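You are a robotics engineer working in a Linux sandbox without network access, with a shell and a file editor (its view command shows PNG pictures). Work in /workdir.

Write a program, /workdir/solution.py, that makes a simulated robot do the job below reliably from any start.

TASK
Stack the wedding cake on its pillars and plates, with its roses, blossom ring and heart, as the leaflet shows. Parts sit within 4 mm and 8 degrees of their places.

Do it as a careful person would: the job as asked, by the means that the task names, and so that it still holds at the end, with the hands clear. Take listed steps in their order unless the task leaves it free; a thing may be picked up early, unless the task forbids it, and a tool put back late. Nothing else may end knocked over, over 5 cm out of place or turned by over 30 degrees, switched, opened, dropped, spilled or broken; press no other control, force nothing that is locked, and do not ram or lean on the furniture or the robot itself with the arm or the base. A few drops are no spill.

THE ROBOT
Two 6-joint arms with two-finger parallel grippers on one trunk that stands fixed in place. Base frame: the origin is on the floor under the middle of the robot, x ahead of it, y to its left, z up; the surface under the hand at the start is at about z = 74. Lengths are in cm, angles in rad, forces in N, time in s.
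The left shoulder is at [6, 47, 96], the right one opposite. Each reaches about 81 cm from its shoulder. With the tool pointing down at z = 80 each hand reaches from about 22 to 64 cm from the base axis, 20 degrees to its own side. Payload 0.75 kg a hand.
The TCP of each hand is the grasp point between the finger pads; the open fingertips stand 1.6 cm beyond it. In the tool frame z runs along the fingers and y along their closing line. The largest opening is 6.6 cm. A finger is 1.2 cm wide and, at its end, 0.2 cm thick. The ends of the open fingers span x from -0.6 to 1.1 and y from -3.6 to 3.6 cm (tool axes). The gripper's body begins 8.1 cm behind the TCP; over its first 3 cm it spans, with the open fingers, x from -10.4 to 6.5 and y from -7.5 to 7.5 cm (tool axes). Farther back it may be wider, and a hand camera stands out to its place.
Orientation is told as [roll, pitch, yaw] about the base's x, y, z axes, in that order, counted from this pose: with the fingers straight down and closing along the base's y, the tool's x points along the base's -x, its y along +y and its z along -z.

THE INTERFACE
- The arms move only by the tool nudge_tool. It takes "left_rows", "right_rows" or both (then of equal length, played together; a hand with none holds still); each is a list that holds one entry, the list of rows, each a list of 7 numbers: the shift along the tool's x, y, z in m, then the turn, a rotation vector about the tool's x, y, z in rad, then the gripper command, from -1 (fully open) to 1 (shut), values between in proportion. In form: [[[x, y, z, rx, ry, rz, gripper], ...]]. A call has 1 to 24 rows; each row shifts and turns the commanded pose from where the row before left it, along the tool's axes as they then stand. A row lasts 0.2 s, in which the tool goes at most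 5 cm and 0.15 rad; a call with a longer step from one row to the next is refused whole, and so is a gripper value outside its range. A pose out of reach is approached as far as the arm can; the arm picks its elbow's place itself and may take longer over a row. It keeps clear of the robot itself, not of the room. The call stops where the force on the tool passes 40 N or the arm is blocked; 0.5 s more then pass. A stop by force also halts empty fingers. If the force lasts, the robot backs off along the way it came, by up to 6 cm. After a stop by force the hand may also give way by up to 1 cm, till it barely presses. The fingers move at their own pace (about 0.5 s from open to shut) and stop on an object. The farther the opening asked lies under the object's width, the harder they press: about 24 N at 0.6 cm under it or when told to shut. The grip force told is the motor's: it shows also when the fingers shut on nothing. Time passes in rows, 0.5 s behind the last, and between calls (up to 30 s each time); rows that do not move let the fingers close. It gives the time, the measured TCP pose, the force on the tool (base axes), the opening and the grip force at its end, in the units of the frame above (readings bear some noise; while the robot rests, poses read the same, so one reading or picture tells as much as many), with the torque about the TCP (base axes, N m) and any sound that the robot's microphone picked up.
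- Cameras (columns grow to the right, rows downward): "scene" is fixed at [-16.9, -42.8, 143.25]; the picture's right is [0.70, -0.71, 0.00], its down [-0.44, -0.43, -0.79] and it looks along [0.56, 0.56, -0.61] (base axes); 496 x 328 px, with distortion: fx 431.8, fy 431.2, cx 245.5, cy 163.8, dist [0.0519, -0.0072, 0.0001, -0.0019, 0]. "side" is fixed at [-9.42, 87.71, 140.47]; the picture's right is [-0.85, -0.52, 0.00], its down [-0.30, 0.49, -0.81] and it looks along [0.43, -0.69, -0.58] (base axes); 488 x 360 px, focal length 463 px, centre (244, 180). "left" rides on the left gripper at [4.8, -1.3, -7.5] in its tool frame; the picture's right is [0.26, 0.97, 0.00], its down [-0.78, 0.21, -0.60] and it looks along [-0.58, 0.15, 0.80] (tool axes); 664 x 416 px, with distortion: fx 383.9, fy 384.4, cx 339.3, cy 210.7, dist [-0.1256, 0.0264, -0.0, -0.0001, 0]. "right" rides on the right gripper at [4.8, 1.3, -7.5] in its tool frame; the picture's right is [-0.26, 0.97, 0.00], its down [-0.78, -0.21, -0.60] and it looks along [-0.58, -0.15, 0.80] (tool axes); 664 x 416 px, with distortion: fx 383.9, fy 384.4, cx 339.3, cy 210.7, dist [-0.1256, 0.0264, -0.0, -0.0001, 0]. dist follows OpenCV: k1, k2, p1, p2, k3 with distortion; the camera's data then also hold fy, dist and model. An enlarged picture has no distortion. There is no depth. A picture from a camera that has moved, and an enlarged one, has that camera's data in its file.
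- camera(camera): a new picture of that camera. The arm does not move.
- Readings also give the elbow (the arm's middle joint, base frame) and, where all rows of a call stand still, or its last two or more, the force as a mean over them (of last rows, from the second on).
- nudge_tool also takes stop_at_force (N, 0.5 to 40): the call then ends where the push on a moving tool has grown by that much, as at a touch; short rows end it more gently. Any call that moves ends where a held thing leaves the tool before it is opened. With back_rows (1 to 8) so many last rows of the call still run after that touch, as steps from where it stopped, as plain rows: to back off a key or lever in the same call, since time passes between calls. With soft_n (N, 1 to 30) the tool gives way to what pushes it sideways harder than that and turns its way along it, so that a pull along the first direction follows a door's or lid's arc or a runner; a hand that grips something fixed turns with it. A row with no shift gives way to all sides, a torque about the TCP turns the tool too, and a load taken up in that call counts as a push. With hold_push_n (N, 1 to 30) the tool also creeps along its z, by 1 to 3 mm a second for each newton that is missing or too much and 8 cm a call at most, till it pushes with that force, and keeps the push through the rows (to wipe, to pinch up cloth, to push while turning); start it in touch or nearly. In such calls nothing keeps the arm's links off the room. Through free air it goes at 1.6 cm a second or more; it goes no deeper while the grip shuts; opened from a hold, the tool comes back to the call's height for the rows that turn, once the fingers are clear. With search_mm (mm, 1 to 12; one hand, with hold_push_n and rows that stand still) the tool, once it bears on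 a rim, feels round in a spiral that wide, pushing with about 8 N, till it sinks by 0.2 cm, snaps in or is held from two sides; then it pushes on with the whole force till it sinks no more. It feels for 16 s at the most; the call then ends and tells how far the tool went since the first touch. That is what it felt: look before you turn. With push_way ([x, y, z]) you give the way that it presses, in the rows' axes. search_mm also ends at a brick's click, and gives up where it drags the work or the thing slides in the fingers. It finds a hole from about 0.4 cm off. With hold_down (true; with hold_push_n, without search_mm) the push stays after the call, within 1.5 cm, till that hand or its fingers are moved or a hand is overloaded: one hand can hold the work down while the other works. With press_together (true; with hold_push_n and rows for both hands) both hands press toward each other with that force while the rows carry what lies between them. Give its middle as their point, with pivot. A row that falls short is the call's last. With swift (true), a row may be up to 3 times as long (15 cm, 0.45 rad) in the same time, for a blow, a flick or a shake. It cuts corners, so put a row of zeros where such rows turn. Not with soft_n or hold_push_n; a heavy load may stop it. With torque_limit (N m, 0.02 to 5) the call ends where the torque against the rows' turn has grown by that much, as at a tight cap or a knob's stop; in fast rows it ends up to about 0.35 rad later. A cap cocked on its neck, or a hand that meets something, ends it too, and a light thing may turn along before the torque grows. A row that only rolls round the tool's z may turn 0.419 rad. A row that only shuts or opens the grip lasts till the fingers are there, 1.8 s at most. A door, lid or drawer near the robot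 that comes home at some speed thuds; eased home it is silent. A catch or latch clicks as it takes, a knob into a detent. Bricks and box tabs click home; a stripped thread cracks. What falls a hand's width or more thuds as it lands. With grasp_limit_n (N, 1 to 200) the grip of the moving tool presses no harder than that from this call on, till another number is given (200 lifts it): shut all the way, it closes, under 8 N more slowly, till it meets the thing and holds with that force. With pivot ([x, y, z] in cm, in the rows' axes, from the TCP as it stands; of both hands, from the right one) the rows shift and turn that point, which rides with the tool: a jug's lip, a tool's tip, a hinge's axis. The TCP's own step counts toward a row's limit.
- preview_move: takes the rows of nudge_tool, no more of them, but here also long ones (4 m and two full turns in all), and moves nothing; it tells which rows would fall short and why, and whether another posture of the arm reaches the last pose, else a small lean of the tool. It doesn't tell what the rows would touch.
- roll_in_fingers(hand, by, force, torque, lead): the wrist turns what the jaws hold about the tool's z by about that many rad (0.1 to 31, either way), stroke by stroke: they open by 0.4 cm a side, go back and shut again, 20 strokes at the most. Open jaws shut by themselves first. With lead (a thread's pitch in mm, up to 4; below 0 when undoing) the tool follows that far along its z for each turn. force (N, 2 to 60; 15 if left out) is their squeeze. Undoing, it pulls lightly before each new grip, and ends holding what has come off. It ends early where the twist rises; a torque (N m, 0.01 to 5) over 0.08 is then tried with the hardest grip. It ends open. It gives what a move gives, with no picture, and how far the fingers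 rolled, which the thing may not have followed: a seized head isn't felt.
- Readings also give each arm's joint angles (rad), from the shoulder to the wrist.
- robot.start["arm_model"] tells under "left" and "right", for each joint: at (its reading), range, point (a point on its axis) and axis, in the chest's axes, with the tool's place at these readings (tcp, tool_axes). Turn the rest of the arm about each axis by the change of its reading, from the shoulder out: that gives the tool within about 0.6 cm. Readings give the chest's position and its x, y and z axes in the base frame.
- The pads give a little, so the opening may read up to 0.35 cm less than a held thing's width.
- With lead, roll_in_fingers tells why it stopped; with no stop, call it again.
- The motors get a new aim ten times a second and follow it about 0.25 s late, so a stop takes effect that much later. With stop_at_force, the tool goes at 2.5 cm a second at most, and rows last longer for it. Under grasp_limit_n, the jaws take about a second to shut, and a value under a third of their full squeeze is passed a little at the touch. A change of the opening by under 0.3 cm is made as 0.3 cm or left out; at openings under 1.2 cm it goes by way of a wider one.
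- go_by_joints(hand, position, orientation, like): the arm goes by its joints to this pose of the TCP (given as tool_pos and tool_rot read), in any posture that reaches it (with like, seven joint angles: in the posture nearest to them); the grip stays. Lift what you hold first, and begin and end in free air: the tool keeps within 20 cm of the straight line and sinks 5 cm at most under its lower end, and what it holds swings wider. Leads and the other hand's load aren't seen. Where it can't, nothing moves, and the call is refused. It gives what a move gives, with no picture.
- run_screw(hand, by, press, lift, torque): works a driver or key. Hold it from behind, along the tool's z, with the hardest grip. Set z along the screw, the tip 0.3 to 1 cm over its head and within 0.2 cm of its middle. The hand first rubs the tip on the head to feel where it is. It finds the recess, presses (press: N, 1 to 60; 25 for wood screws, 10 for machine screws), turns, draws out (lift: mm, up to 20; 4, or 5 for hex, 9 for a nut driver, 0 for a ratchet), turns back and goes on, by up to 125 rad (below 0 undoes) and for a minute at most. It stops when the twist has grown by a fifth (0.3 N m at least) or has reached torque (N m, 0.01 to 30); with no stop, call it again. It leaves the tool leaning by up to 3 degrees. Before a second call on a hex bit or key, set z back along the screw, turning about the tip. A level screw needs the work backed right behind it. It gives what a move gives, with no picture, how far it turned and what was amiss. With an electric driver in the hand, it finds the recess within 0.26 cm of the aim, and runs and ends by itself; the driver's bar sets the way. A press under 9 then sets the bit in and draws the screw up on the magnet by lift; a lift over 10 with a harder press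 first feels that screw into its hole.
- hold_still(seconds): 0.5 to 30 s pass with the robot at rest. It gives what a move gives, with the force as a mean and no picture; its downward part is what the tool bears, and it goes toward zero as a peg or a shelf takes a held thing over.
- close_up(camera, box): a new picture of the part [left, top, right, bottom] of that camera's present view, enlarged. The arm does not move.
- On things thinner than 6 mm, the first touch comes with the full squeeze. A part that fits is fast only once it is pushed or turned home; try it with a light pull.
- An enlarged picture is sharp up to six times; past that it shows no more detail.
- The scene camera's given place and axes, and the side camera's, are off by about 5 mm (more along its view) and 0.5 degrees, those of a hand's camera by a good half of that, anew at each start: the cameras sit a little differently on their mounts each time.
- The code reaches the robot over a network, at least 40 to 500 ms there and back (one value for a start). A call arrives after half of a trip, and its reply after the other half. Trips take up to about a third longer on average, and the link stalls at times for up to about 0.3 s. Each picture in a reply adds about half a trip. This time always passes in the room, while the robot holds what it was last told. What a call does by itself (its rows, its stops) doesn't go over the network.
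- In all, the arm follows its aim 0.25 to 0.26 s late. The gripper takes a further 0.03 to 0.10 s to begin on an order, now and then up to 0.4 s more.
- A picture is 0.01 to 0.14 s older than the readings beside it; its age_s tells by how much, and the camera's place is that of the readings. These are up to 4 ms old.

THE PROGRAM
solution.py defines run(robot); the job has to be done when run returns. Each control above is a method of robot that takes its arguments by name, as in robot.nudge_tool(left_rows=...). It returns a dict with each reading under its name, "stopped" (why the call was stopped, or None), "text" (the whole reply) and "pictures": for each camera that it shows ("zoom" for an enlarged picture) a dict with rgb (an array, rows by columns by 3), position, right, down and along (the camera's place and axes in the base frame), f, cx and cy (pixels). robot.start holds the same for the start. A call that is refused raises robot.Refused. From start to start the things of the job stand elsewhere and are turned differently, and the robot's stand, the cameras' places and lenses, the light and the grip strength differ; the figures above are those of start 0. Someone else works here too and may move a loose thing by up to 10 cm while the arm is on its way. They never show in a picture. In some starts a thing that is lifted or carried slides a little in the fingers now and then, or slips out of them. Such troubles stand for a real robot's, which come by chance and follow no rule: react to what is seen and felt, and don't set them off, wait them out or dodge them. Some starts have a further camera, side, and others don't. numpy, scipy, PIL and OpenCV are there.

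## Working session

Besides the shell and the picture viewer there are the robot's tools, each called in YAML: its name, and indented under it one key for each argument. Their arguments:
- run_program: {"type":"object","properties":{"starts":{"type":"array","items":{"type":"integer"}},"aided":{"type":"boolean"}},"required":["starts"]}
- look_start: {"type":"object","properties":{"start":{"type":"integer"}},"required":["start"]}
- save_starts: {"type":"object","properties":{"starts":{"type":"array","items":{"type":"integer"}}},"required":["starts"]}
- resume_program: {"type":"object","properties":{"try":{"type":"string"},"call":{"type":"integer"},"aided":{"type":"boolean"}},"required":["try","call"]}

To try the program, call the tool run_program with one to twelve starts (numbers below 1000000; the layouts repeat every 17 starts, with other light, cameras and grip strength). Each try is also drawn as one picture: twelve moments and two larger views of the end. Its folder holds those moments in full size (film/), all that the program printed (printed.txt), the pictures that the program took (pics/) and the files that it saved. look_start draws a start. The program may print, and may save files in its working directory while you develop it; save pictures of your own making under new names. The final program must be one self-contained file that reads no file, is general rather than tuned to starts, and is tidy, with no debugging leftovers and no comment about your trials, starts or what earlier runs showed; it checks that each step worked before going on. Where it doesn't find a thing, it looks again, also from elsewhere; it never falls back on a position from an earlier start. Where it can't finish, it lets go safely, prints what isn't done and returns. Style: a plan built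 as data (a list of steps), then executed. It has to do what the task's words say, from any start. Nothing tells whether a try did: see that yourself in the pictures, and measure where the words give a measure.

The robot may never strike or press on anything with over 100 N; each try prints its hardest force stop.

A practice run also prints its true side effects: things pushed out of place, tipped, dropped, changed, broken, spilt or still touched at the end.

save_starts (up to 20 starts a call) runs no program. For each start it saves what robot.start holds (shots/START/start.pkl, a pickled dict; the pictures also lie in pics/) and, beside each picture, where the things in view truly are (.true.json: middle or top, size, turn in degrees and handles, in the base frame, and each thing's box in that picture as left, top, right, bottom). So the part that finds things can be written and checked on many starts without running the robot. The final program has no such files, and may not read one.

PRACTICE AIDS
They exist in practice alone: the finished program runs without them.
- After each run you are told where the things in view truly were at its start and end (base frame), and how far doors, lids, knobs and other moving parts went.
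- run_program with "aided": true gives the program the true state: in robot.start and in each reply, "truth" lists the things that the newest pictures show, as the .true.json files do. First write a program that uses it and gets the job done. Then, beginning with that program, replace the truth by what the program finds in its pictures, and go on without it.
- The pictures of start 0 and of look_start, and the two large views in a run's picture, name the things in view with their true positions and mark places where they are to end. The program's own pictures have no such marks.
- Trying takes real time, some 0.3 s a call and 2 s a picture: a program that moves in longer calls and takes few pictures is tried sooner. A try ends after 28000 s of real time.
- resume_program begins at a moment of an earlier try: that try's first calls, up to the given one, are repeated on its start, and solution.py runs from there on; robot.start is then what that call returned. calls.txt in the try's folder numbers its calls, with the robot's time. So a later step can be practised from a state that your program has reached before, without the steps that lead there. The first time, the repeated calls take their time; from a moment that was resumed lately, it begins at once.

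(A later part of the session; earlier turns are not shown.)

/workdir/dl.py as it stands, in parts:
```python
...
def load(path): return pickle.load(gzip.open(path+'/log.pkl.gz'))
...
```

```bash
cd /workdir && sh nn.sh 032_start1065 0 2000 | cut -c1-200 | grep -v '^$' | wc -l; ls runs/032_start1065; cat nn.sh; cat dev_job.py
```

```text
455
calls.txt
film
film.png
log.pkl.gz
notes.txt
pics
printed.txt
solution.py
survey.pkl
# nn.sh run from to
awk -v a=$2 -v b=$3 '$1>=a && $1<=b' runs/$1/notes.txt | sed "s/array//g; s/'execute', //; s/  */ /g; s/\[ /[/g" | cut -c1-${4:-190}


# ---- dev
import pickle,time,resource,traceback,copy,gzip
LOG=[];FITS=[];np.set_printoptions(precision=2,suppress=True,linewidth=200);NOTE=open('notes.txt','w')
def note(*a): print(len(LOG),*a,file=NOTE,flush=True)
def slim(r):
    r={a:b for a,b in r.items() if a!='text'}
    if r.get('pictures'): r['pictures']={c:{a:(b if a!='rgb' else b.shape) for a,b in p.items()} for c,p in r['pictures'].items()}
    return r
class Rec:
    def __init__(s,robot): s._r=robot;s.start=robot.start;s.Refused=robot.Refused;LOG.append(('start',{},slim(robot.start)))
    def __getattr__(s,n):
        def f(**k):
            r=getattr(s._r,n)(**k);LOG.append((n,k,slim(r)))
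            if r.get('stopped') or r.get('heard'): note('STOP',r.get('stopped'),r.get('heard'))
            return r
        return f
import sys,types
_m=sys.modules['core']=types.ModuleType('core')
for _c in(Thing,View,Slack,Posture,Calibration): _c.__module__='core';setattr(_m,_c.__name__,_c)
Thing.__getstate__=lambda s:{k:(v if k!='seat' or v is None else (v[0].name,v[1])) for k,v in s.__dict__.items() if k!='shape'}
View.__getstate__=lambda s:{k:v for k,v in s.__dict__.items() if k!='image'}
_vi=View.__init__
def vi(s,*a): _vi(s,*a);s.call=len(LOG)-1
View.__init__=vi
_fit=fit;WORK=[0]
def fit(views,things,scene=(),loose=(),**k):
    if WORK[0] and not k.get('steady'): FITS.append((len(LOG),pickle.dumps((views,things,scene,loose,k))))
    _fit(views,things,scene,loose,**k)
    if WORK[0] and not k.get('steady'): note('   fit#%d'%(len(FITS)-1),len(views),' '.join('%s %.2f/%d'%(t.kind[:3],t.score,t.seen) for t in things if t.seen>3 and(t is things[-1] or t.kind not in('long','short'))),'moved',things[-1].error()*[10,10,10,57,57,57],'slack',views[-1].postures[views[-1].hand].slack.twist*[10,10,10,57,57,57])
def wrap(cls,name,before=None,after=None):
    g=getattr(cls,name)
    def f(s,*a,**k):
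        if before: before(s,*a,**k)
        n=len(LOG);r=g(s,*a,**k)
        if after: after(s,r,len(LOG)-n,*a,**k)
        return r
    setattr(cls,name,f)
MM=[10,10,10,57,57,57]
wrap(Arm,'glide',after=lambda s,r,n,tool,**k:note('     glide',twist_between(s.tool(),tool)*MM))
wrap(Arm,'settle',after=lambda s,r,n,tool,p,*a,**k:note('     settle',n,(carry(s.tool(),p)-carry(tool,p))*10))
wrap(Arm,'set_opening',after=lambda s,r,n,o,*a:o==0 and note('  shut',round(s.opening,2)))
wrap(Job,'pick',before=lambda s,h:note('PICK',h.part.kind,h.arm.hand,h.part.place,'lean %.0f'%np.degrees(lean_of(h.part.pose)),'tilt %.0f'%np.degrees(np.arccos(min(1,-h.grasp[2,2]))),'up'*bool(h.grasp[2,0]>0.01),'spot',h.spot,'gap',h.gap))
wrap(Job,'observe',after=lambda s,r,n,h,st,*a:note('   observe %.2f'%h.part.score,twist_between(r[1],h.arm.tool()@h.part.pose)*MM))
def _rg(s,v,p): s._p=p.pose
wrap(Job,'regain',before=_rg,after=lambda s,r,n,v,p:note('  regain %.2f'%p.score,'slid',(carry(p.pose@inverse(s._p),PAD)-PAD)*10,twist_between(s._p,p.pose)[3:]*57))
wrap(Job,'line_up',after=lambda s,r,n,*a:r or note('  NOT LINED UP'))
wrap(Job,'lower',after=lambda s,r,n,*a:r or note('  JAM'))
def _rc(s,st,l):
    note('TROUBLE',l,*((l.place,'held' if l.part.holder else '') if isinstance(l,Lost) else ()),[f.name for f in traceback.extract_tb(l.__traceback__) if f.name!='f']);print('TROUBLE',len(LOG),str(l)[:60]);dump(s);isinstance(l,Trouble) or note(''.join(traceback.format_exception(l)))
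wrap(Job,'recover',before=_rc,after=lambda s,r,n,st,l:note('FOUND',[(t.kind,t.place,round(lean_of(t.pose)*57)) for t in s.things[-2:]],'missing',s.missing()))
wrap(Job,'forget_all',before=lambda s:len(LOG)>1 and (note('RESURVEY',sys.exc_info()[1]),print('RESURVEY',sys.exc_info()[1])))
wrap(Job,'find_stack',before=lambda s,a:note('STACK MOVED?',s.cake.place),after=lambda s,r,n,a:note('STACK AT',s.cake.place,yaw_of(s.cake.pose)*57))
wrap(Job,'look_everywhere',before=lambda s:note('EVERYWHERE'))
wrap(Job,'back_out',after=lambda s,r,n,a:n and note('BACKED OUT',a.hand))
wrap(Job,'set_down',before=lambda s,a:note('SET DOWN'))
def _sv(J,r,n):
    WORK[0]=1;note('SURVEY missing',J.missing(),J.cake.place,yaw_of(J.cake.pose)*57,'edge',J.edge);pickle.dump((J.things,{h:(a.calibration,a.balance) for h,a in J.arms.items()}),open('survey.pkl','wb'))
wrap(Job,'survey',after=_sv)
JOB=[];wrap(Job,'__init__',after=lambda s,*a:JOB.append(s))
wrap(Job,'sits',after=lambda s,r,n,st,sp,p:note('  CHECK',r,'%.2f'%p.score,twist_between(s.seat(st,sp,p.pose),p.pose)*MM))
wrap(Job,'look_afar',before=lambda s:s.missing() and note('AFAR'))
wrap(Job,'look_on_cake',before=lambda s,st:note('ON CAKE'))
def dump(J):
    pickle.dump((LOG,FITS),gzip.open('log.pkl.gz','wb',1))
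_run=run
def run(robot):
    t=time.time()
    try: _run(Rec(robot))
    except Exception as e: print(traceback.format_exc()[-500:]);note('EXC',traceback.format_exc())
    finally:
        J=JOB[-1];dump(J);print('stacked',len(J.stacked())-1,round(time.time()-t),'s cpu',round(time.process_time()),'MB',resource.getrusage(0).ru_maxrss//1000,'pics',[n for n,_,_ in LOG].count('close_up'))
```

```bash
cd /workdir && cat runs/032_start1065/printed.txt; sh nn.sh 032_start1065 0 2000 150 | grep -v 'fit#' | head -330 | awk 'NR<=135'
```

```text
TROUBLE 169 a part (pink) is not where it should be
stacked 20 1441 s cpu 139 MB 353 pics 277
73 SURVEY missing [] [45.68 5.74 74.02] -1.9266436166011967 edge 28.24591125091785
73 PICK pink left [44.2 27.87 74.84] lean 0 tilt 30 spot 0 gap 1.6
77 glide [0.67 1.43 -0.69 0.24 -0.26 0.25]
78 settle 2 [-0.86 -1.23 0.47]
79 glide [0.13 0.67 0.07 0.04 -0.14 -0.02]
80 shut 2.7
81 glide [-0.05 0.78 0.99 0.37 -0.07 0.02]
89 regain 0.70 slid [-0.34 0.21 -0.88] [-1.76 0.22 -3.18]
92 settle 3 [0.36 0.06 0.07]
94 observe 0.71 [0.21 0.42 16.75 0.03 -0.28 0. ]
95 glide [-0.15 0.27 0.6 0.03 0.16 -0.18]
97 regain 0.53 slid [-0.14 -0.31 1.12] [0.06 0.3 -0.41]
97 observe 0.53 [-0.34 -0.37 0.19 0.08 -0.11 -0. ]
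99 glide [-1.23 -0.63 0.82 0.08 -0.02 -0.05]
101 CHECK True 0.47 [-0.19 -0.34 -0.04 -0.5 0.2 -0. ]
102 PICK pink right [44.85 -11.01 74.9 ] lean 0 tilt 30 spot 2 gap 1.6
107 glide [2.16 1.08 0.38 0.38 -0.33 -0.14]
109 settle 3 [0.53 0.49 0.28]
110 glide [1.04 -0.47 0.66 0.03 -0.35 -0.03]
111 shut 2.7
112 glide [0.45 0.13 1.7 0.28 -0.23 0.05]
123 regain 0.69 slid [-1.26 -0.3 0.82] [-1.94 0.57 -3.3 ]
125 settle 2 [0.64 -0.12 -0.52]
127 observe 0.68 [0.54 -0.04 16.3 0.14 -0.61 -0. ]
128 glide [-0.1 0.32 0.27 -0.05 -0.01 0.1 ]
130 regain 0.43 slid [0.44 0.43 0.04] [0.63 1.25 -0.66]
130 observe 0.43 [-0.09 -0.21 -0.04 -0.29 -0.44 0. ]
132 glide [-0.53 -0.24 0.75 -0.05 0.09 0.04]
134 CHECK True 0.34 [0.48 -0.41 -0.25 0.07 0.51 0. ]
134 PICK pink right [45.01 -16.3 74.7 ] lean 0 tilt 30 spot 3 gap 1.6
137 glide [1.41 0.86 0.67 0.21 -0.57 0.12]
139 settle 3 [0.31 -0.2 0.28]
140 glide [1.34 0.56 0.76 0.02 -0.16 -0.05]
141 shut 2.7
142 glide [-0.64 -0.95 -0.05 -0.28 0.2 0.21]
152 regain 0.72 slid [1.31 -0.13 -2.92] [3.89 0.59 3.01]
156 settle 4 [-0.48 0.16 -1.34]
158 observe 0.72 [-0.6 -0.2 15.43 0.02 0.28 -0. ]
159 glide [-0.63 -0.47 -1.01 -0.08 0.23 0.21]
161 observe 0.55 [-0.4 0.09 1.27 0.76 1.41 -0. ]
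163 glide [-0.33 -1.58 -0.96 -0.39 -0.26 0.04]
165 CHECK True 0.44 [-0.55 -0.02 -0.46 0.24 1.41 -0. ]
166 PICK pink left [45.47 22.47 74.65] lean 0 tilt 30 spot 1 gap 1.6
169 TROUBLE a part (pink) is not where it should be [45.47 22.47 74.65] ['advance', 'pick']
190 FOUND [('short', ([52.17, -14.78, 74.81]), 0), ('pink', ([45.5 , 22.91, 74.95]), 52)] missing []
190 PICK pink left [45.5 22.91 74.95] lean 52 tilt 42 spot 1 gap 1.6
195 glide [1.05 0.01 1.34 -0.1 -0.52 0.7 ]
197 settle 3 [0.56 -0.51 0.19]
198 glide [0.81 -0.15 0.17 -0.1 -0.2 0.19]
199 shut 2.77
200 glide [0.1 -1.09 0.71 -0.16 0.08 -0.22]
208 regain 0.74 slid [-0.46 -0.04 0.42] [-0.89 2.63 -0.96]
212 settle 4 [-0.38 0.31 0. ]
214 observe 0.76 [-0.39 0.72 17.02 0.24 0.25 -0. ]
215 glide [-0.56 0.64 -1.03 0.18 0.19 0.18]
217 regain 0.46 slid [1.91 -0.68 -1.16] [-0.31 -1.04 0.29]
217 observe 0.43 [0.21 0.84 0.95 -2.47 -0.16 0. ]
219 glide [-0.72 1.68 -0.14 0.07 -0.07 0.06]
221 CHECK True 0.50 [-0.29 0.73 -0.21 -0.29 1.04 0. ]
222 PICK red right [39.3 -10.97 74.96] lean 0 tilt 30 spot 0 gap 1.6
227 glide [2.32 0.68 -1.21 -0.02 -0.32 -0.1 ]
229 settle 3 [-0.25 0.54 -0.12]
230 glide [-0.58 0.09 1.11 0.03 -0.05 0.11]
231 shut 3.29
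232 glide [-0.01 0.14 0.42 0.32 -0.18 -0.06]
241 regain 0.62 slid [1.66 0.06 -0.27] [-1.04 0.13 1.27]
243 settle 2 [0.6 -0.3 -0.32]
245 observe 0.58 [0.26 -0.38 16.53 0.32 0.57 0. ]
246 glide [0.2 0.08 -0.04 -0.11 0.06 -0.28]
248 regain 0.50 slid [-0.49 0.86 0.92] [0.16 -6.86 -0.08]
248 observe 0.30 [0.72 0.21 -0.58 -0.85 0.98 0. ]
250 glide [0.42 -1.31 -0.29 -0.01 0.1 0.24]
252 CHECK True 0.34 [0.15 0.69 -0.15 -0.43 0.3 -0. ]
252 PICK long right [56.47 -13.45 74.81] lean 0 tilt 30 spot 3 gap 1.6
256 glide [2.39 0.53 0.96 -0. -0.48 0.03]
259 settle 4 [0.05 0.9 0.41]
260 glide [1.3 -0.91 0.07 0.07 -0.21 0.07]
261 shut 1.81
262 glide [1.04 0.85 1.92 0.22 -0.29 0.19]
272 regain 0.77 slid [-1.03 -0.35 0.45] [-1.41 0.01 -1.6 ]
272 STACK MOVED? [45.68 5.74 74.02]
273 glide [-1.08 0.89 3.13 0.44 -0.03 0.35]
273 BACKED OUT right
294 STACK AT [45.61 5.82 74. ] -1.9444424849887
303 regain 0.74 slid [0.05 -0.02 -0.12] [-0.46 0.01 -0.61]
308 settle 5 [0.16 -0.5 1.18]
310 observe 0.73 [0.03 -1.08 15.91 -0.04 -0.05 0. ]
313 settle 3 [-0.19 -0.04 0.62]
315 observe 0.73 [-0.11 0.11 15.59 -0.17 0.15 -0. ]
316 glide [-0.45 0.59 0.11 -0. -0.09 -0.09]
318 observe 0.74 [0.17 -0.49 0.44 -0.19 0.24 -0. ]
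320 glide [0.47 -1.37 0.1 -0.1 0.33 -0.04]
322 CHECK True 0.75 [0.08 -0.57 -0.1 -0.02 0.58 0. ]
323 PICK long left [54.45 27.56 74.84] lean 0 tilt 30 spot 1 gap 1.6
327 glide [3.58 0.3 2.13 -0.24 -0.98 0.3 ]
329 settle 3 [0.02 0.14 1.2 ]
330 glide [0.55 0.06 1.77 -0.15 -0.25 0.27]
331 shut 1.7
332 glide [-0.75 -0.42 1.59 -0.27 -0.19 -0.12]
339 regain 0.74 slid [-0.36 0.11 0.52] [1.38 0.13 2.16]
344 settle 5 [0.3 0.3 -0.24]
346 observe 0.74 [0.15 0.48 14.37 -0.15 0.12 -0. ]
347 glide [0.43 0.47 -0.29 0.13 0.04 0.07]
349 observe 0.72 [-0.4 0.23 1.02 -0.18 0.21 0. ]
351 glide [0.2 1.98 1.1 0.19 0.07 -0.19]
353 CHECK True 0.69 [-0.68 0.09 -0.11 -0.2 -0.07 -0. ]
353 PICK long left [55.57 23.22 74.84] lean 0 tilt 30 spot 0 gap 1.6
356 glide [0.71 0.39 1.03 0.02 -0.28 -0.11]
357 settle 2 [-0.63 -1.27 -0.4 ]
358 glide [0.84 0.05 0.04 0.1 -0.34 -0.1 ]
359 shut 1.81
360 glide [-1.49 0.09 0.93 -0.1 0.02 -0.3 ]
367 regain 0.76 slid [-0.33 0.07 0.39] [-0.86 0.51 -2.51]
371 settle 4 [-0.48 0.23 -0.23]
373 observe 0.75 [-0.71 0.6 14.07 -0.06 -0.06 0. ]
374 glide [0.32 0.22 -2.27 0.16 0.16 0.01]
376 observe 0.74 [-0.58 -0.11 3.27 -0.26 -0.18 -0. ]
377 glide [-0.02 -0.22 -1.7 0.15 0.02 0.05]
379 observe 0.71 [-0.61 -1.15 0.38 -1.05 -0.11 -0. ]
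381 glide [0.97 1.6 -0.02 0.22 0.06 -0.03]
383 CHECK True 0.70 [-0.56 -0.3 0.34 -0.16 -0.13 -0. ]
384 PICK long right [59.61 -9.93 74.82] lean 1 tilt 30 spot 2 gap 1.6
388 glide [0.26 -0.56 0.32 -0.22 -0.18 0.02]
390 settle 3 [-0.58 0.09 -0.27]
391 glide [0.23 0.2 -0.3 -0.3 0.03 -0.14]
392 shut 1.81
393 glide [-0.06 0.52 1.31 0.11 0.07 -0.02]
401 regain 0.79 slid [-0.67 -0.19 0.15] [1.41 0.17 3.61]
405 settle 4 [0.02 -0.01 -0.68]
407 observe 0.79 [0.41 -0.19 13.96 -0.08 -0.13 0. ]
408 glide [-0.32 -0.63 -1.46 -0.2 0.12 -0.09]
410 observe 0.76 [0.63 -0.17 1.93 -0.56 0.06 0. ]
412 glide [-0.72 -0.91 0.35 0.03 0.02 0.23]
414 CHECK True 0.75 [0.1 -0.45 -0.16 0.11 -0.01 0. ]
414 PICK large right [42.55 -27.01 74.84] lean 0 tilt 42 spot 0 gap 1.6
```

View /workdir/runs/032_start1065/film.png

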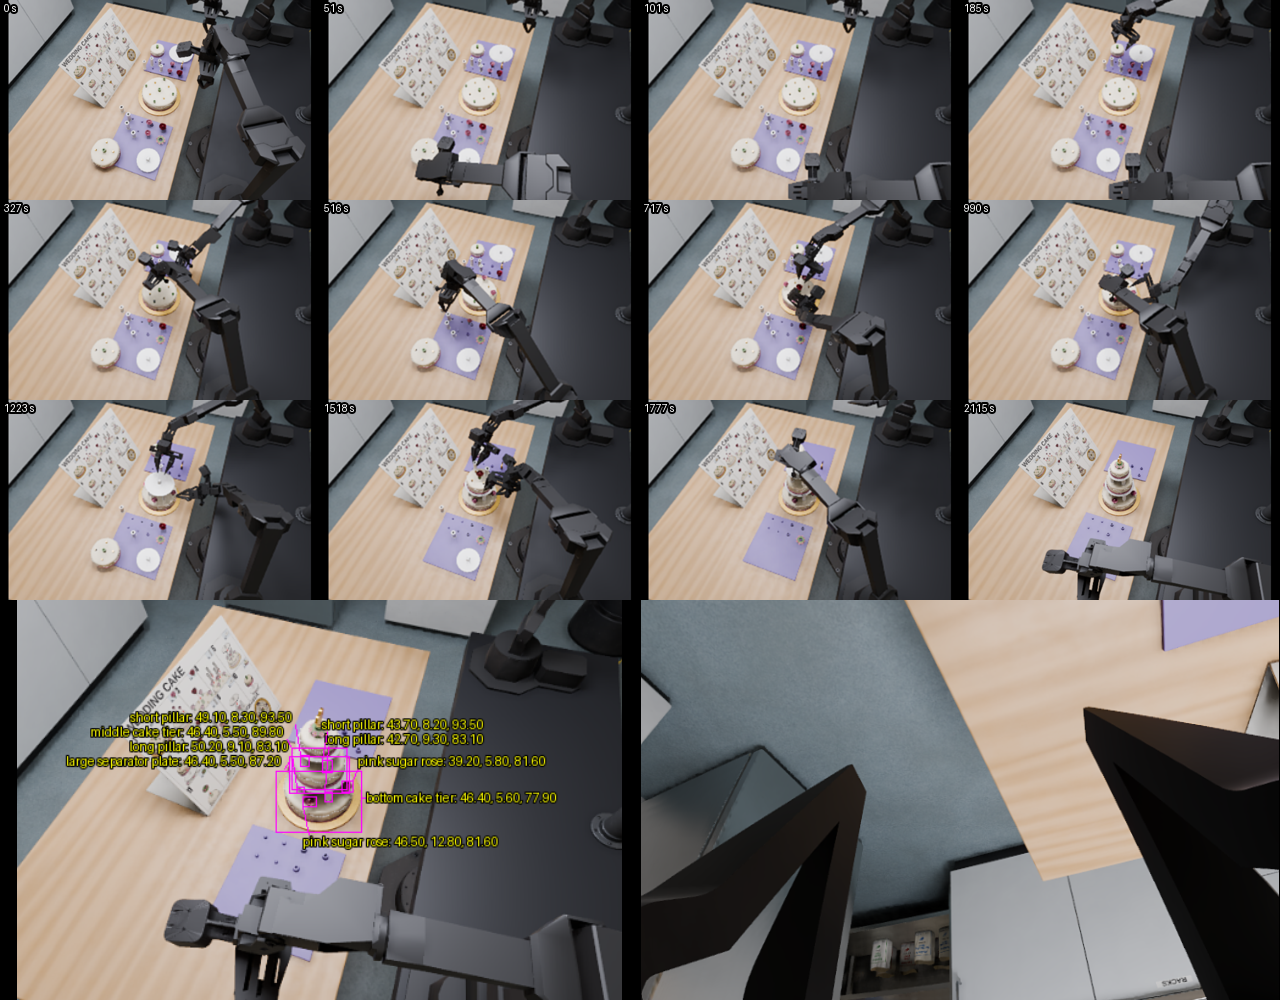

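```bash
cd /workdir && sh nn.sh 032_start1065 80 310 170 | grep 'fit#' | cut -c1-150; python - <<'E'
import gzip,pickle,numpy as np,sys
sys.path.insert(0,'.')
np.set_printoptions(precision=1,suppress=True,linewidth=200)
LOG,F=pickle.load(gzip.open('runs/032_start1065/log.pkl.gz'))
for i in range(205,275):
    n,k,r=LOG[i]
    if n!='close_up':
        print(i,n,[a for a in k if 'rows' in a],len(k.get('left_rows',k.get('right_rows',[[]]))[0]),'L',np.array(r['left_tool_pos']),np.array(r['left_force']),'R',np.array(r['right_tool_pos']),np.array(r['right_force']),r.get('stopped'))
E
```

```text
89 fit#1 3 bot 0.64/62 pin 0.71/21 moved [-0.27 0.18 -0.97 -0.75 0.13 -0.76] slack [1.28 -0.99 -0.98 0.1 0.26 -0.08]
89 fit#2 3 bot 0.64/61 pin 0.70/21 moved [-0. -0.01 0.06 -0.43 -0.02 -1.34] slack [1.26 -0.96 -0.97 0.08 0.24 -0.06]
94 fit#3 3 bot 0.65/61 pin 0.71/20 moved [-0.04 -0. 0.01 -0.48 -0.21 -0.72] slack [1.09 -0.61 -1.2 0.11 0.26 -0.07]
97 fit#4 2 bot 0.54/32 pin 0.53/5 moved [0.03 -0.33 0.85 -0.09 0.37 -0.05] slack [0.08 -0.67 -0.29 0.03 0.24 0.02]
97 fit#5 2 bot 0.54/32 pin 0.55/5 moved [-0.1 -0.35 1.08 0.05 0. -0.14] slack [-0.01 -0.65 -0.19 0.03 0.24 0.01]
97 fit#6 2 bot 0.54/32 pin 0.53/5 moved [-0.37 -0.13 0.25 0.15 -1.16 -0.23] slack [-0.03 -0.66 -0.17 0.04 0.24 0.01]
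101 fit#7 2 bot 0.54/31 pin 0.46/6 moved [0.14 -0.26 -0.24 -1.14 0.39 0. ] slack [-1.11 -1.28 1.17 0.03 0.21 0.02]
106 fit#8 1 pin 0.21/3 moved [0.18 -1.11 0.03 -0.01 -0.02 0.01] slack [-0.01 0.06 -0.2 0. 0. 0. ]
123 fit#9 3 bot 0.63/79 pin 0.69/22 moved [-1.07 -0.28 0.72 -0.71 0.38 -1.21] slack [0.15 1.19 -0.41 0.16 -0.19 0.03]
123 fit#10 3 bot 0.63/79 pin 0.69/22 moved [-0.01 -0.01 0.01 -0.53 0.03 -0.94] slack [0.14 1.18 -0.41 0.16 -0.19 0.03]
127 fit#11 3 bot 0.63/76 pin 0.68/22 moved [-0.06 -0.01 -0.18 -0.23 -0.38 -0.96] slack [0.12 1.31 -0.66 0.13 -0.11 0.06]
130 fit#12 2 bot 0.56/50 pin 0.43/5 moved [0.56 0.29 -0.02 0.3 0.37 -0.18] slack [-0.14 1.41 -0.76 0.13 -0.15 0.11]
130 fit#13 2 bot 0.56/51 pin 0.36/4 moved [0.82 0.31 -0.13 0.27 0.93 -0.13] slack [-0.02 1.41 -0.67 0.14 -0.09 0.1 ]
130 fit#14 2 bot 0.56/51 pin 0.43/5 moved [0.35 -0.09 -0.29 0.31 1.43 -0.25] slack [-0.02 1.43 -0.66 0.14 -0.09 0.09]
134 fit#15 2 bot 0.62/73 pin 0.37/6 moved [0.83 -0.38 -0.2 0.19 0.16 -0.08] slack [0.19 1.11 -0.08 0.2 -0.11 0.23]
136 fit#16 1 moved [-2.03 2.76 0.08 0.02 0.01 -0.04] slack [0.12 -0.16 -0.45 -0.01 -0. -0. ]
152 fit#17 3 bot 0.60/66 pin 0.74/23 moved [1.51 -0.78 -3.05 2.33 0.58 0.54] slack [0.79 1.09 -0.55 0.16 -0.04 -0.1 ]
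152 fit#18 3 bot 0.60/66 pin 0.72/22 moved [0.01 -0. -0.02 0.77 0. 1.15] slack [0.78 1.1 -0.57 0.18 -0.04 -0.11]
158 fit#19 3 bot 0.59/66 pin 0.72/22 moved [0.02 0.05 -0.05 0.3 -0.06 0.62] slack [0.7 0.82 -0.74 0.11 -0.06 -0.18]
161 fit#20 2 bot 0.58/47 pin 0.55/6 moved [-0.04 0.22 0. -1.15 -0.59 0.62] slack [0.39 0.53 -1.01 0.13 0.02 -0.12]
165 fit#21 2 bot 0.64/53 pin 0.45/5 moved [-0.39 -0.07 -1.77 -0.4 0.44 0.03] slack [0.53 0.4 -0.45 0.25 0.05 -0.16]
169 fit#22 1 pin 0.10/4 moved [2.83 -1.59 0.03 -0. 0.01 0. ] slack [-0.16 0.09 -0.15 0. 0. 0. ]
190 fit#23 7 bot 0.60/291 lef 0.64/108 rig 0.49/16 lar 0.72/24 sma 0.68/79 mid 0.64/59 rin 0.75/72 sho 0.57/11 moved [-0.17 -0.01 0.06 -0.11 -0.05 -2.
194 fit#24 1 pin 0.49/6 moved [0.06 -0.57 -0.03 0.19 0.06 1.4 ] slack [-0. 0.03 0.2 -0.01 -0.01 -0. ]
208 fit#25 3 bot 0.57/57 pin 0.74/22 moved [0.22 -0.06 -0.24 -0.33 2.55 -0.35] slack [0.53 -0.97 -0.94 0.22 -0.09 -0.1 ]
208 fit#26 3 bot 0.57/57 pin 0.74/22 moved [0.02 -0.01 -0.05 -0.27 0.03 -0.27] slack [0.52 -1.01 -0.96 0.21 -0.1 -0.1 ]
214 fit#27 3 bot 0.57/55 pin 0.76/23 moved [0.01 -0.02 -0.17 -0.07 0.11 -0.08] slack [0.54 -0.76 -0.96 0.25 -0.07 -0.03]
217 fit#28 2 bot 0.50/35 pin 0.43/6 moved [1.13 -0.41 -0.23 -0.36 -2.33 0.25] slack [0.75 -0.75 -0.91 0.1 -0.1 0.05]
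217 fit#29 2 bot 0.49/34 pin 0.49/5 moved [1.72 -0.19 0.42 -0.47 1.64 0.89] slack [0.74 -0.79 -0.95 0.09 -0.11 0.07]
217 fit#30 2 bot 0.50/35 pin 0.46/6 moved [-0.88 -0.08 -0.26 -0.03 -5.34 -0.02] slack [0.75 -0.8 -0.94 0.09 -0.11 0.06]
221 fit#31 2 bot 0.57/52 pin 0.49/6 moved [-0.38 -0.11 -1.14 1.94 0.75 -0. ] slack [0.1 -0.4 -1.16 -0.29 0.09 0.03]
226 fit#32 1 moved [0.24 0.38 0. 0.01 0.04 0.08] slack [-0.01 -0.02 -0.02 -0. -0. -0. ]
241 fit#33 3 bot 0.65/88 red 0.62/22 moved [1.7 0.72 -0.29 -0.83 0.29 0.9 ] slack [0.93 0.74 -0.19 0.58 -0.23 -0.17]
241 fit#34 3 bot 0.65/88 red 0.62/22 moved [0. 0.01 -0.01 -0.06 -0.08 0.11] slack [0.93 0.75 -0.21 0.57 -0.24 -0.16]
245 fit#35 3 bot 0.66/84 red 0.58/21 moved [-0.03 -0. -0.01 -0.5 -0.32 0.22] slack [0.6 0.63 -0.28 0.61 -0.21 -0.11]
248 fit#36 2 bot 0.63/43 red 0.30/3 moved [-0.07 -0.18 1.17 -0.01 1.39 -0.09] slack [0.85 0.69 -0.46 0.65 -0.19 -0.04]
248 fit#37 2 bot 0.64/43 red 0.47/4 moved [-2.07 0.4 1.94 0.56 -4.15 -0.5 ] slack [0.82 0.67 -0.45 0.66 -0.19 -0.04]
248 fit#38 2 bot 0.64/43 red 0.50/4 moved [-0.24 0.05 0.18 -0.1 -0.71 0.18] slack [0.82 0.66 -0.42 0.65 -0.19 -0.04]
252 fit#39 2 bot 0.59/50 red 0.27/4 moved [0.25 0.1 0.01 1.39 -0.61 0.31] slack [1.46 0.42 -0.06 0.65 -0.09 0.09]
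255 fit#40 1 lon 0.75/19 moved [-0.14 -0.16 0.05 -0.01 0.1 0.68] slack [0.01 0.01 -0.29 0. -0.01 -0. ]
272 fit#41 3 bot 0.42/43 lon 0.78/38 moved [-1. -0.06 0.42 -0.84 0.01 -0.63] slack [1.43 0.44 -0.48 0.58 0.21 0.27]
272 fit#42 3 bot 0.42/43 lon 0.77/39 moved [-0.01 -0. 0.02 -0.14 0.01 -0.25] slack [1.38 0.37 -0.5 0.61 0.19 0.26]
294 fit#43 6 bot 0.36/400 moved [-0.08 -0.47 -0. 0.01 -0.02 -0.16] slack [-0.44 -0.35 1.94 -0.32 -0.11 0.13]
303 fit#44 3 bot 0.59/58 lon 0.75/38 moved [0.07 0.03 -0.11 -0.26 0.04 -0.31] slack [0.81 1.74 -0.72 0.41 0.24 0.05]
303 fit#45 3 bot 0.58/58 lon 0.74/38 moved [-0.02 0.01 -0.03 -0.34 -0.05 -0.5 ] slack [0.82 1.73 -0.73 0.43 0.24 0.06]
310 fit#46 3 bot 0.58/60 lon 0.73/38 moved [0.03 0.02 -0.04 -0.09 0.01 -0.2 ] slack [0.75 1.25 -0.91 0.36 0.25 0.11]
205 nudge_tool ['right_rows'] 13 L [46.9 13.8 86.3] [-1.6  1.9  2.7] R [41.4 11.2 85.3] [ -8.5 -20.3   6.3] None
208 nudge_tool ['left_rows'] 8 L [46.9 13.8 85.8] [ 0.7 -0.5  4.3] R [41.4 11.3 85.3] [ -5.3 -13.2   5.3] None
209 nudge_tool ['left_rows'] 8 L [47.1 13.8 85.9] [ 2.2 -0.6  5.1] R [41.5 11.3 85.3] [ -4.2 -11.3   4.8] None
210 nudge_tool ['left_rows'] 8 L [47.1 13.8 85.8] [0.7 0.  4.9] R [41.5 11.3 85.3] [-3.4 -9.2  4.5] None
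211 nudge_tool ['left_rows'] 8 L [47.1 13.8 85.9] [-1.3  1.5  4.8] R [41.5 11.3 85.3] [-2.2 -7.9  4.7] None
214 nudge_tool ['left_rows'] 9 L [47.2 13.7 84.3] [ 1.9 -0.6  6.1] R [41.5 11.3 85.2] [-2.1 -6.4  4.5] None
217 nudge_tool ['left_rows'] 2 L [47.1 13.8 84.2] [-3.3  1.7  3.6] R [41.5 11.3 85.2] [-2.8 -5.6  3.7] None
218 nudge_tool ['left_rows'] 11 L [47.5 16.3 87.2] [14.7 -6.8 -7.4] R [41.5 11.3 85.2] [-1.7 -4.7  3.6] None
221 nudge_tool ['left_rows'] 2 L [47.4 16.4 87.2] [ 9.7 -4.1 -5.9] R [41.5 11.3 85.1] [-1.4 -4.3  2.6] None
222 nudge_tool ['right_rows'] 2 L [47.4 16.4 87.2] [ 8.9 -3.6 -5. ] R [41.5 11.3 85.2] [-0.1 -0.3  3. ] None
223 nudge_tool ['right_rows'] 24 L [47.5 16.4 87.3] [ 6.4 -2.1 -4.9] R [ 40.6 -12.9  92.8] [2.9 2.4 4.8] None
224 nudge_tool ['right_rows'] 6 L [47.5 16.4 87.4] [ 6.5 -2.3 -4.6] R [ 40.6 -13.2  82.3] [3.6 2.1 4.3] None
226 nudge_tool ['right_rows'] 5 L [47.5 16.4 87.4] [ 6.6 -1.9 -4.6] R [ 40.4 -12.7  81.5] [-10.3  -8.1   5.1] None
227 nudge_tool ['right_rows'] 8 L [47.5 16.4 87.5] [ 5.7 -2.2 -3.7] R [ 40.3 -12.3  80.7] [-9.6 -8.9  4.3] None
228 nudge_tool ['right_rows'] 8 L [47.5 16.4 87.5] [ 4.  -2.8 -4.2] R [ 40.5 -12.2  80.7] [-7.9 -7.   4.4] None
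229 nudge_tool ['right_rows'] 7 L [47.5 16.4 87.5] [ 4.3 -2.2 -4.4] R [ 40.4 -11.3  78.8] [-10.2  -7.7   4.8] None
230 nudge_tool ['right_rows'] 2 L [47.5 16.4 87.6] [ 4.9 -2.1 -4.2] R [ 40.4 -11.2  78.8] [-8.9 -8.3  4.9] None
231 nudge_tool ['right_rows'] 9 L [47.5 16.4 87.6] [ 3.9 -2.6 -3.4] R [ 40.4 -11.2  81.8] [-2.4 -1.1 -8.8] None
232 nudge_tool ['right_rows'] 23 L [47.5 16.4 87.7] [ 3.6 -1.6 -2.7] R [46.4  5.4 87.7] [-16.8 -20.1   1. ] None
233 nudge_tool ['left_rows'] 10 L [50.6  9.4 86.9] [-20.3   8.8   3.1] R [46.5  5.5 87.7] [-13.1 -15.8   0.2] None
235 nudge_tool ['left_rows'] 24 L [ 44.4  47.  105.7] [14.5  0.6  5. ] R [46.5  5.6 87.7] [ -7.5 -10.    1.7] None
236 nudge_tool ['left_rows'] 24 L [ 43.3  26.7 101.2] [1.1 1.5 5. ] R [46.5  5.6 87.7] [-7.  -7.   1.2] None
237 nudge_tool ['left_rows'] 24 L [42.6 15.5 90.3] [1.8 1.3 3.7] R [46.5  5.6 87.6] [-3.4 -4.4  1.8] None
238 nudge_tool ['left_rows'] 5 L [44.4 11.7 86.5] [-9.6  7.6  4.4] R [46.5  5.6 87.6] [-3.8 -5.8  1.5] None
241 nudge_tool ['right_rows'] 8 L [44.4 11.7 86.5] [-6.6  4.6  1.8] R [46.4  5.8 87.1] [5.4 5.7 5.3] None
242 nudge_tool ['right_rows'] 8 L [44.5 11.6 86.5] [-5.2  4.3  3. ] R [46.3  5.7 87. ] [-2.4 -2.5  4.3] None
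245 nudge_tool ['right_rows'] 9 L [44.5 11.6 86.5] [-3.6  3.   2.8] R [46.3  5.7 85.4] [5.  5.7 4.9] None
248 nudge_tool ['right_rows'] 2 L [44.5 11.6 86.5] [-2.6  1.8  1.8] R [46.3  5.6 85.1] [5.7 7.1 4.4] None
249 nudge_tool ['right_rows'] 11 L [44.5 11.5 86.5] [-2.1  1.3  1.6] R [45.5  4.  88.9] [14.9 18.2 -2.6] None
252 nudge_tool ['right_rows'] 2 L [44.5 11.5 86.5] [-2.8  3.   1.7] R [45.5  3.9 88.9] [17.6 20.9 -2.7] None
253 nudge_tool ['right_rows'] 15 L [44.5 11.5 86.4] [-1.8  0.8  1.5] R [ 54.4 -13.4  84.4] [15.  14.3 -3.8] None
255 nudge_tool ['right_rows'] 5 L [44.5 11.5 86.4] [-0.6  1.7  0.9] R [ 55.  -13.7  83.4] [-14.9 -11.9   2. ] None
256 nudge_tool ['right_rows'] 8 L [44.5 11.5 86.4] [-1.   1.3  1.1] R [ 55.5 -13.6  82.8] [-14.6 -10.    3.2] None
257 nudge_tool ['right_rows'] 8 L [44.5 11.5 86.4] [-1.4  1.5  1.1] R [ 55.5 -13.7  82.8] [-13.5 -10.    3.9] None
258 nudge_tool ['right_rows'] 8 L [44.5 11.5 86.4] [-1.5  1.6  1.6] R [ 55.6 -13.5  82.9] [-11.5  -8.7   3.5] None
259 nudge_tool ['right_rows'] 8 L [44.5 11.5 86.4] [-0.9  1.2  0.6] R [ 56.5 -13.4  81.1] [-13.4  -9.5   3.7] None
260 nudge_tool ['right_rows'] 2 L [44.5 11.5 86.4] [-1.2  0.8  0.3] R [ 56.8 -13.2  81.2] [2.5 2.4 3.8] None
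261 nudge_tool ['right_rows'] 9 L [44.5 11.5 86.4] [-1.3  0.9  1.3] R [ 56.7 -13.3  84. ] [-1.2 -1.  -8.8] None
262 nudge_tool ['right_rows'] 16 L [44.5 11.5 86.4] [-0.5  1.4  1.3] R [49.9  1.9 89.6] [2.1 1.5 5.7] None
263 nudge_tool ['left_rows'] 24 L [ 45.2  24.1 100.7] [ 0.7 -1.7 -6.5] R [49.8  1.9 89.3] [-1.6 -1.5  4. ] None
264 nudge_tool ['left_rows'] 24 L [ 41.2  52.  105.2] [0.5 1.5 4.8] R [49.8  1.8 89.2] [-1.9 -2.7  2.5] None
265 nudge_tool ['left_rows'] 24 L [50.  27.3 97.1] [ 1.2 -2.4  4. ] R [49.8  1.8 89.1] [-2.2 -3.8  3.5] None
266 nudge_tool ['left_rows'] 14 L [42.2  5.5 86.9] [-7.   8.9  5.6] R [49.8  1.9 89. ] [-2.4 -3.6  1.7] None
268 nudge_tool ['left_rows'] 24 L [47.1 27.9 84. ] [-12.5   8.1   1.2] R [49.8  1.8 88.9] [-1.9 -3.1  2. ] None
269 nudge_tool ['left_rows'] 19 L [53.  10.1 88.1] [ 3.  -0.3  4.8] R [49.8  1.9 88.9] [-2.5 -2.8  1. ] None
272 nudge_tool ['right_rows'] 7 L [52.9 10.1 87.9] [1.5 1.2 3.6] R [49.8  1.8 92. ] [-1.5 -2.1 -7.8] None
273 nudge_tool ['left_rows'] 19 L [ 40.3  52.1 107.5] [11.9  1.5  4.1] R [49.9  1.9 92.3] [ 3.   4.7 -4.9] None
274 nudge_tool ['right_rows'] 24 L [ 40.1  52.1 107.5] [9.  0.3 1.7] R [ 42.5 -39.5 104. ] [11.8  3.   1.4] None
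```

```bash
cd /workdir && cat t85.py; cat dl.py; python t85.py runs/032_start1065 238 272
```

```text
import sys,os,json,cv2,numpy as np
from PIL import Image
path=sys.argv[1];C=[l.split() for l in open(path+'/calls.txt')];cu=[int(c[0]) for c in C if c[3]=='close_up']
F=sorted((f for f in os.listdir(path+'/pics') if f.endswith('_zoom.png')),key=lambda f:int(f.split('_')[0]));ims=[]
for k,f in zip(cu,F):
    if int(sys.argv[2])<=k<int(sys.argv[3]):
        j=json.load(open(path+'/pics/'+f[:-4]+'.json'));print(k,np.round(j['position'],1),np.round(j['along'],2))
        ims.append(cv2.putText(cv2.resize(np.array(Image.open(path+'/pics/'+f).convert('RGB')),(365,228),interpolation=cv2.INTER_AREA),str(k),(4,18),0,0.6,(255,0,0),2))
ims=ims[:16]
while len(ims)%4: ims.append(ims[0]*0)
Image.fromarray(np.vstack([np.hstack(ims[k:k+4]) for k in range(0,len(ims),4)])).save('view/a.png')
import pickle,time,sys,os
from PIL import Image
import core
from core import *
np.set_printoptions(precision=2,suppress=True,linewidth=200)
class Replay:
        s.L=pickle.load(open(path+'/log.pkl','rb'));s.start=s.L[0][2];s.k=0
    def __getattr__(s,n):
        def f(**k):
            s.k+=1
            if s.k>=len(s.L): raise EOFError
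            assert s.L[s.k][0]==n,(s.k,n,s.L[s.k][0]);return s.L[s.k][2]
        return f
def rawviews(path):
    R=Replay(path);B=Bench(R);V=[]
    for n,k,r in R.L[1:]:
        if n=='close_up':
            a=B.arms[k['camera']];p=r['pictures']['zoom'];a.q=joints_for(a.hand,camera_pose(p)@inverse(a.calibration.given_mount))
            if a.balance is None: a.balance=white_balance(p['rgb'])
            V.append(View(a.hand,p,{h:e.posture() for h,e in B.arms.items()},a.balance))
        else:
            for a in B.arms.values():
                a.read(r)
                if a.hand+'_rows' in k: a.slack=Slack()
    return B,V,R.start.get('truth')
def draw(view,things,scene=(),z=1,box=None,fingers=False,gamma=1):
    im=(255*(view.image/255)**gamma).astype(np.uint8);x0=y0=0
    if box is not None: x0,y0,x1,y1=[int(b) for b in box];x0=max(x0,0);y0=max(y0,0);im=im[y0:y1,x0:x1]
    im=cv2.resize(im,None,fx=z,fy=z,interpolation=cv2.INTER_CUBIC if z>=1 else cv2.INTER_AREA)
    sc=list(dict.fromkeys([*scene,*things]))
    for t in list(things)+(view.grippers if fingers else []):
        ln=view.outline(t,sc)
        for p in ln.pixels:
            cv2.circle(im,tuple(np.round(((p-[x0,y0]+0.5)*z-0.5)*16).astype(int).tolist()),10,(255,0,0) if t.holder is None else (0,255,255),-1,cv2.LINE_AA,4)
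    return im
def grid(ims,out='view/a.png',cols=3):
    H=max(i.shape[0] for i in ims);W=max(i.shape[1] for i in ims);M=np.zeros((H*((len(ims)+cols-1)//cols),W*cols,3),np.uint8)
    for k,i in enumerate(ims): M[k//cols*H:k//cols*H+i.shape[0],k%cols*W:k%cols*W+i.shape[1]]=i
    Image.fromarray(M).save(out)
def truthpose(t):
    kind={'bot':'bottom','pin':'pink','red':'red','lon':'long','lar':'large','mid':'middle','sho':'short'}[t['name'][:3]]
    return kind,np.array(t['centre']),t
def calib(path):
    B,V,T=rawviews(path);F=[spot_cake(v) for v in V[:-16]];k=[i for i,f in enumerate(F) if f][0]
    B.cake=cake=Thing('bottom',F[k][0]).expect(spread([3,3,0.01],[0.001,0.001,0.1]));B.things=[cake];U={h:[] for h in HANDS}
    for h in HANDS:
        X=[]
        for v in [v for v in V[k+1:] if v.hand==h][:-8]:
            v.refresh();f=spot_cake(v)
            if f: X.append((v,*f[1:]));U[h].append(v)
        calibrate_on_marks(X,cake);fit(U[h],[cake],loose=[cake] if h=='left' else [],calibrate=True,slide=0.9,reach=(0.4,0.3,0.2))
    C=U['left']+U['right'];fit(C,[cake],loose=[cake],calibrate=True)
    S=[v for h in HANDS for v in [v for v in V if v.hand==h][-8:]]
    for v in V: v.refresh()
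    return B,C,S,T,k
import gzip,json
def _ts(s,d): s.__dict__.update(d);s.shape=SHAPES[s.kind]
Thing.__setstate__=_ts
def load(path): return pickle.load(gzip.open(path+'/log.pkl.gz'))
def picfile(path,LOG,call):
    F=sorted((f for f in os.listdir(path+'/pics') if f.endswith('_zoom.png')),key=lambda f:int(f.split('_')[0]))
    return f'{path}/pics/'+F[sum(n=='close_up' for n,_,_ in LOG[:call])]
def getfit(path,k,L=None):
    LOG,FITS=L or load(path);views,things,scene,loose,kw=pickle.loads(FITS[k][1])
    for v in views:
        rgb=np.array(Image.open(picfile(path,LOG,v.call)).convert('RGB'))
        v.image=cv2.convertScaleAbs(cv2.GaussianBlur(rgb.astype(np.float32),(0,0),0.8)*np.float32(v.balance/np.min(v.balance)))
    return views,things,scene,loose,kw
def showfit(path,ks,z=0.6,cols=4,pre=False,last=None,gamma=0.75):
    L=load(path);ims=[]
    for k in ks:
        views,things,scene,loose,kw=getfit(path,k,L)
        if not pre: fit(views,things,scene,loose,**kw)
        ims+=[draw(v,things,scene,z=z,gamma=gamma) for v in (views[-last:] if last else views)]
    grid(ims,cols=cols)
class Replay2:
        s.path=path;s.L=load(path)[0];s.k=0;s.start=s.L[0][2]
        for c,p in s.start['pictures'].items(): p['rgb']=np.zeros(p['rgb'],np.uint8)
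    def __getattr__(s,n):
        def f(**k):
            s.k+=1
            if s.k>=len(s.L): raise EOFError
            assert s.L[s.k][0]==n,(s.k,n,s.L[s.k][0]);r=s.L[s.k][2]
            if n=='close_up': r={'pictures':{'zoom':dict(r['pictures']['zoom'],rgb=np.array(Image.open(picfile(s.path,s.L,s.k)).convert('RGB')))}}
            return r
        return f
def state(path,k=-1,upto=None):
    """Job as it was at fit k, with the arms as read at call upto"""
    R=Replay2(path);L=load(path);J=Job(R);_,cal=pickle.load(open(path+'/survey.pkl','rb'))
    views,things,scene,loose,kw=getfit(path,k,L);fit(views,things,scene,loose,**kw)
    J.things=scene;J.cake=scene[0];J.unknown=[];J.doubt=(0.25,0.007);J.edge=max(18,J.cake.place[0]-20)
    for t in scene:
        if t.seat: t.seat=([s for s in PLAN if s.name==t.seat[0]][0],t.seat[1])
    for h,a in J.arms.items():
        a.calibration,a.balance=cal[h];a.held=next((t for t in scene if t.holder==h),None)
        for n,_,r in L[0][:upto]:
            if h+'_tool_pos' in r: a.read(r)
    return J
239 [42.7 20.5 86.1] [ 0.17 -0.98  0.08]
240 [42.3 -1.2 91.2] [ 0.48  0.79 -0.38]
243 [42.7 20.4 86.1] [ 0.17 -0.98  0.08]
244 [42.  -1.1 90.6] [ 0.49  0.78 -0.39]
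246 [42.8 20.4 86.1] [ 0.17 -0.98  0.08]
247 [42.  -1.1 89. ] [ 0.49  0.78 -0.39]
250 [42.8 20.4 86.1] [ 0.17 -0.98  0.08]
251 [41.2 -2.8 92.6] [ 0.49  0.78 -0.39]
254 [ 46.4 -12.9  88.3] [ 0.91 -0.05 -0.41]
267 [37.7  9.2 93.7] [ 0.46 -0.4  -0.79]
270 [49.9 18.2 90.2] [ 0.38 -0.9  -0.21]
271 [42.6 -1.8 92.5] [ 0.82  0.42 -0.39]
```

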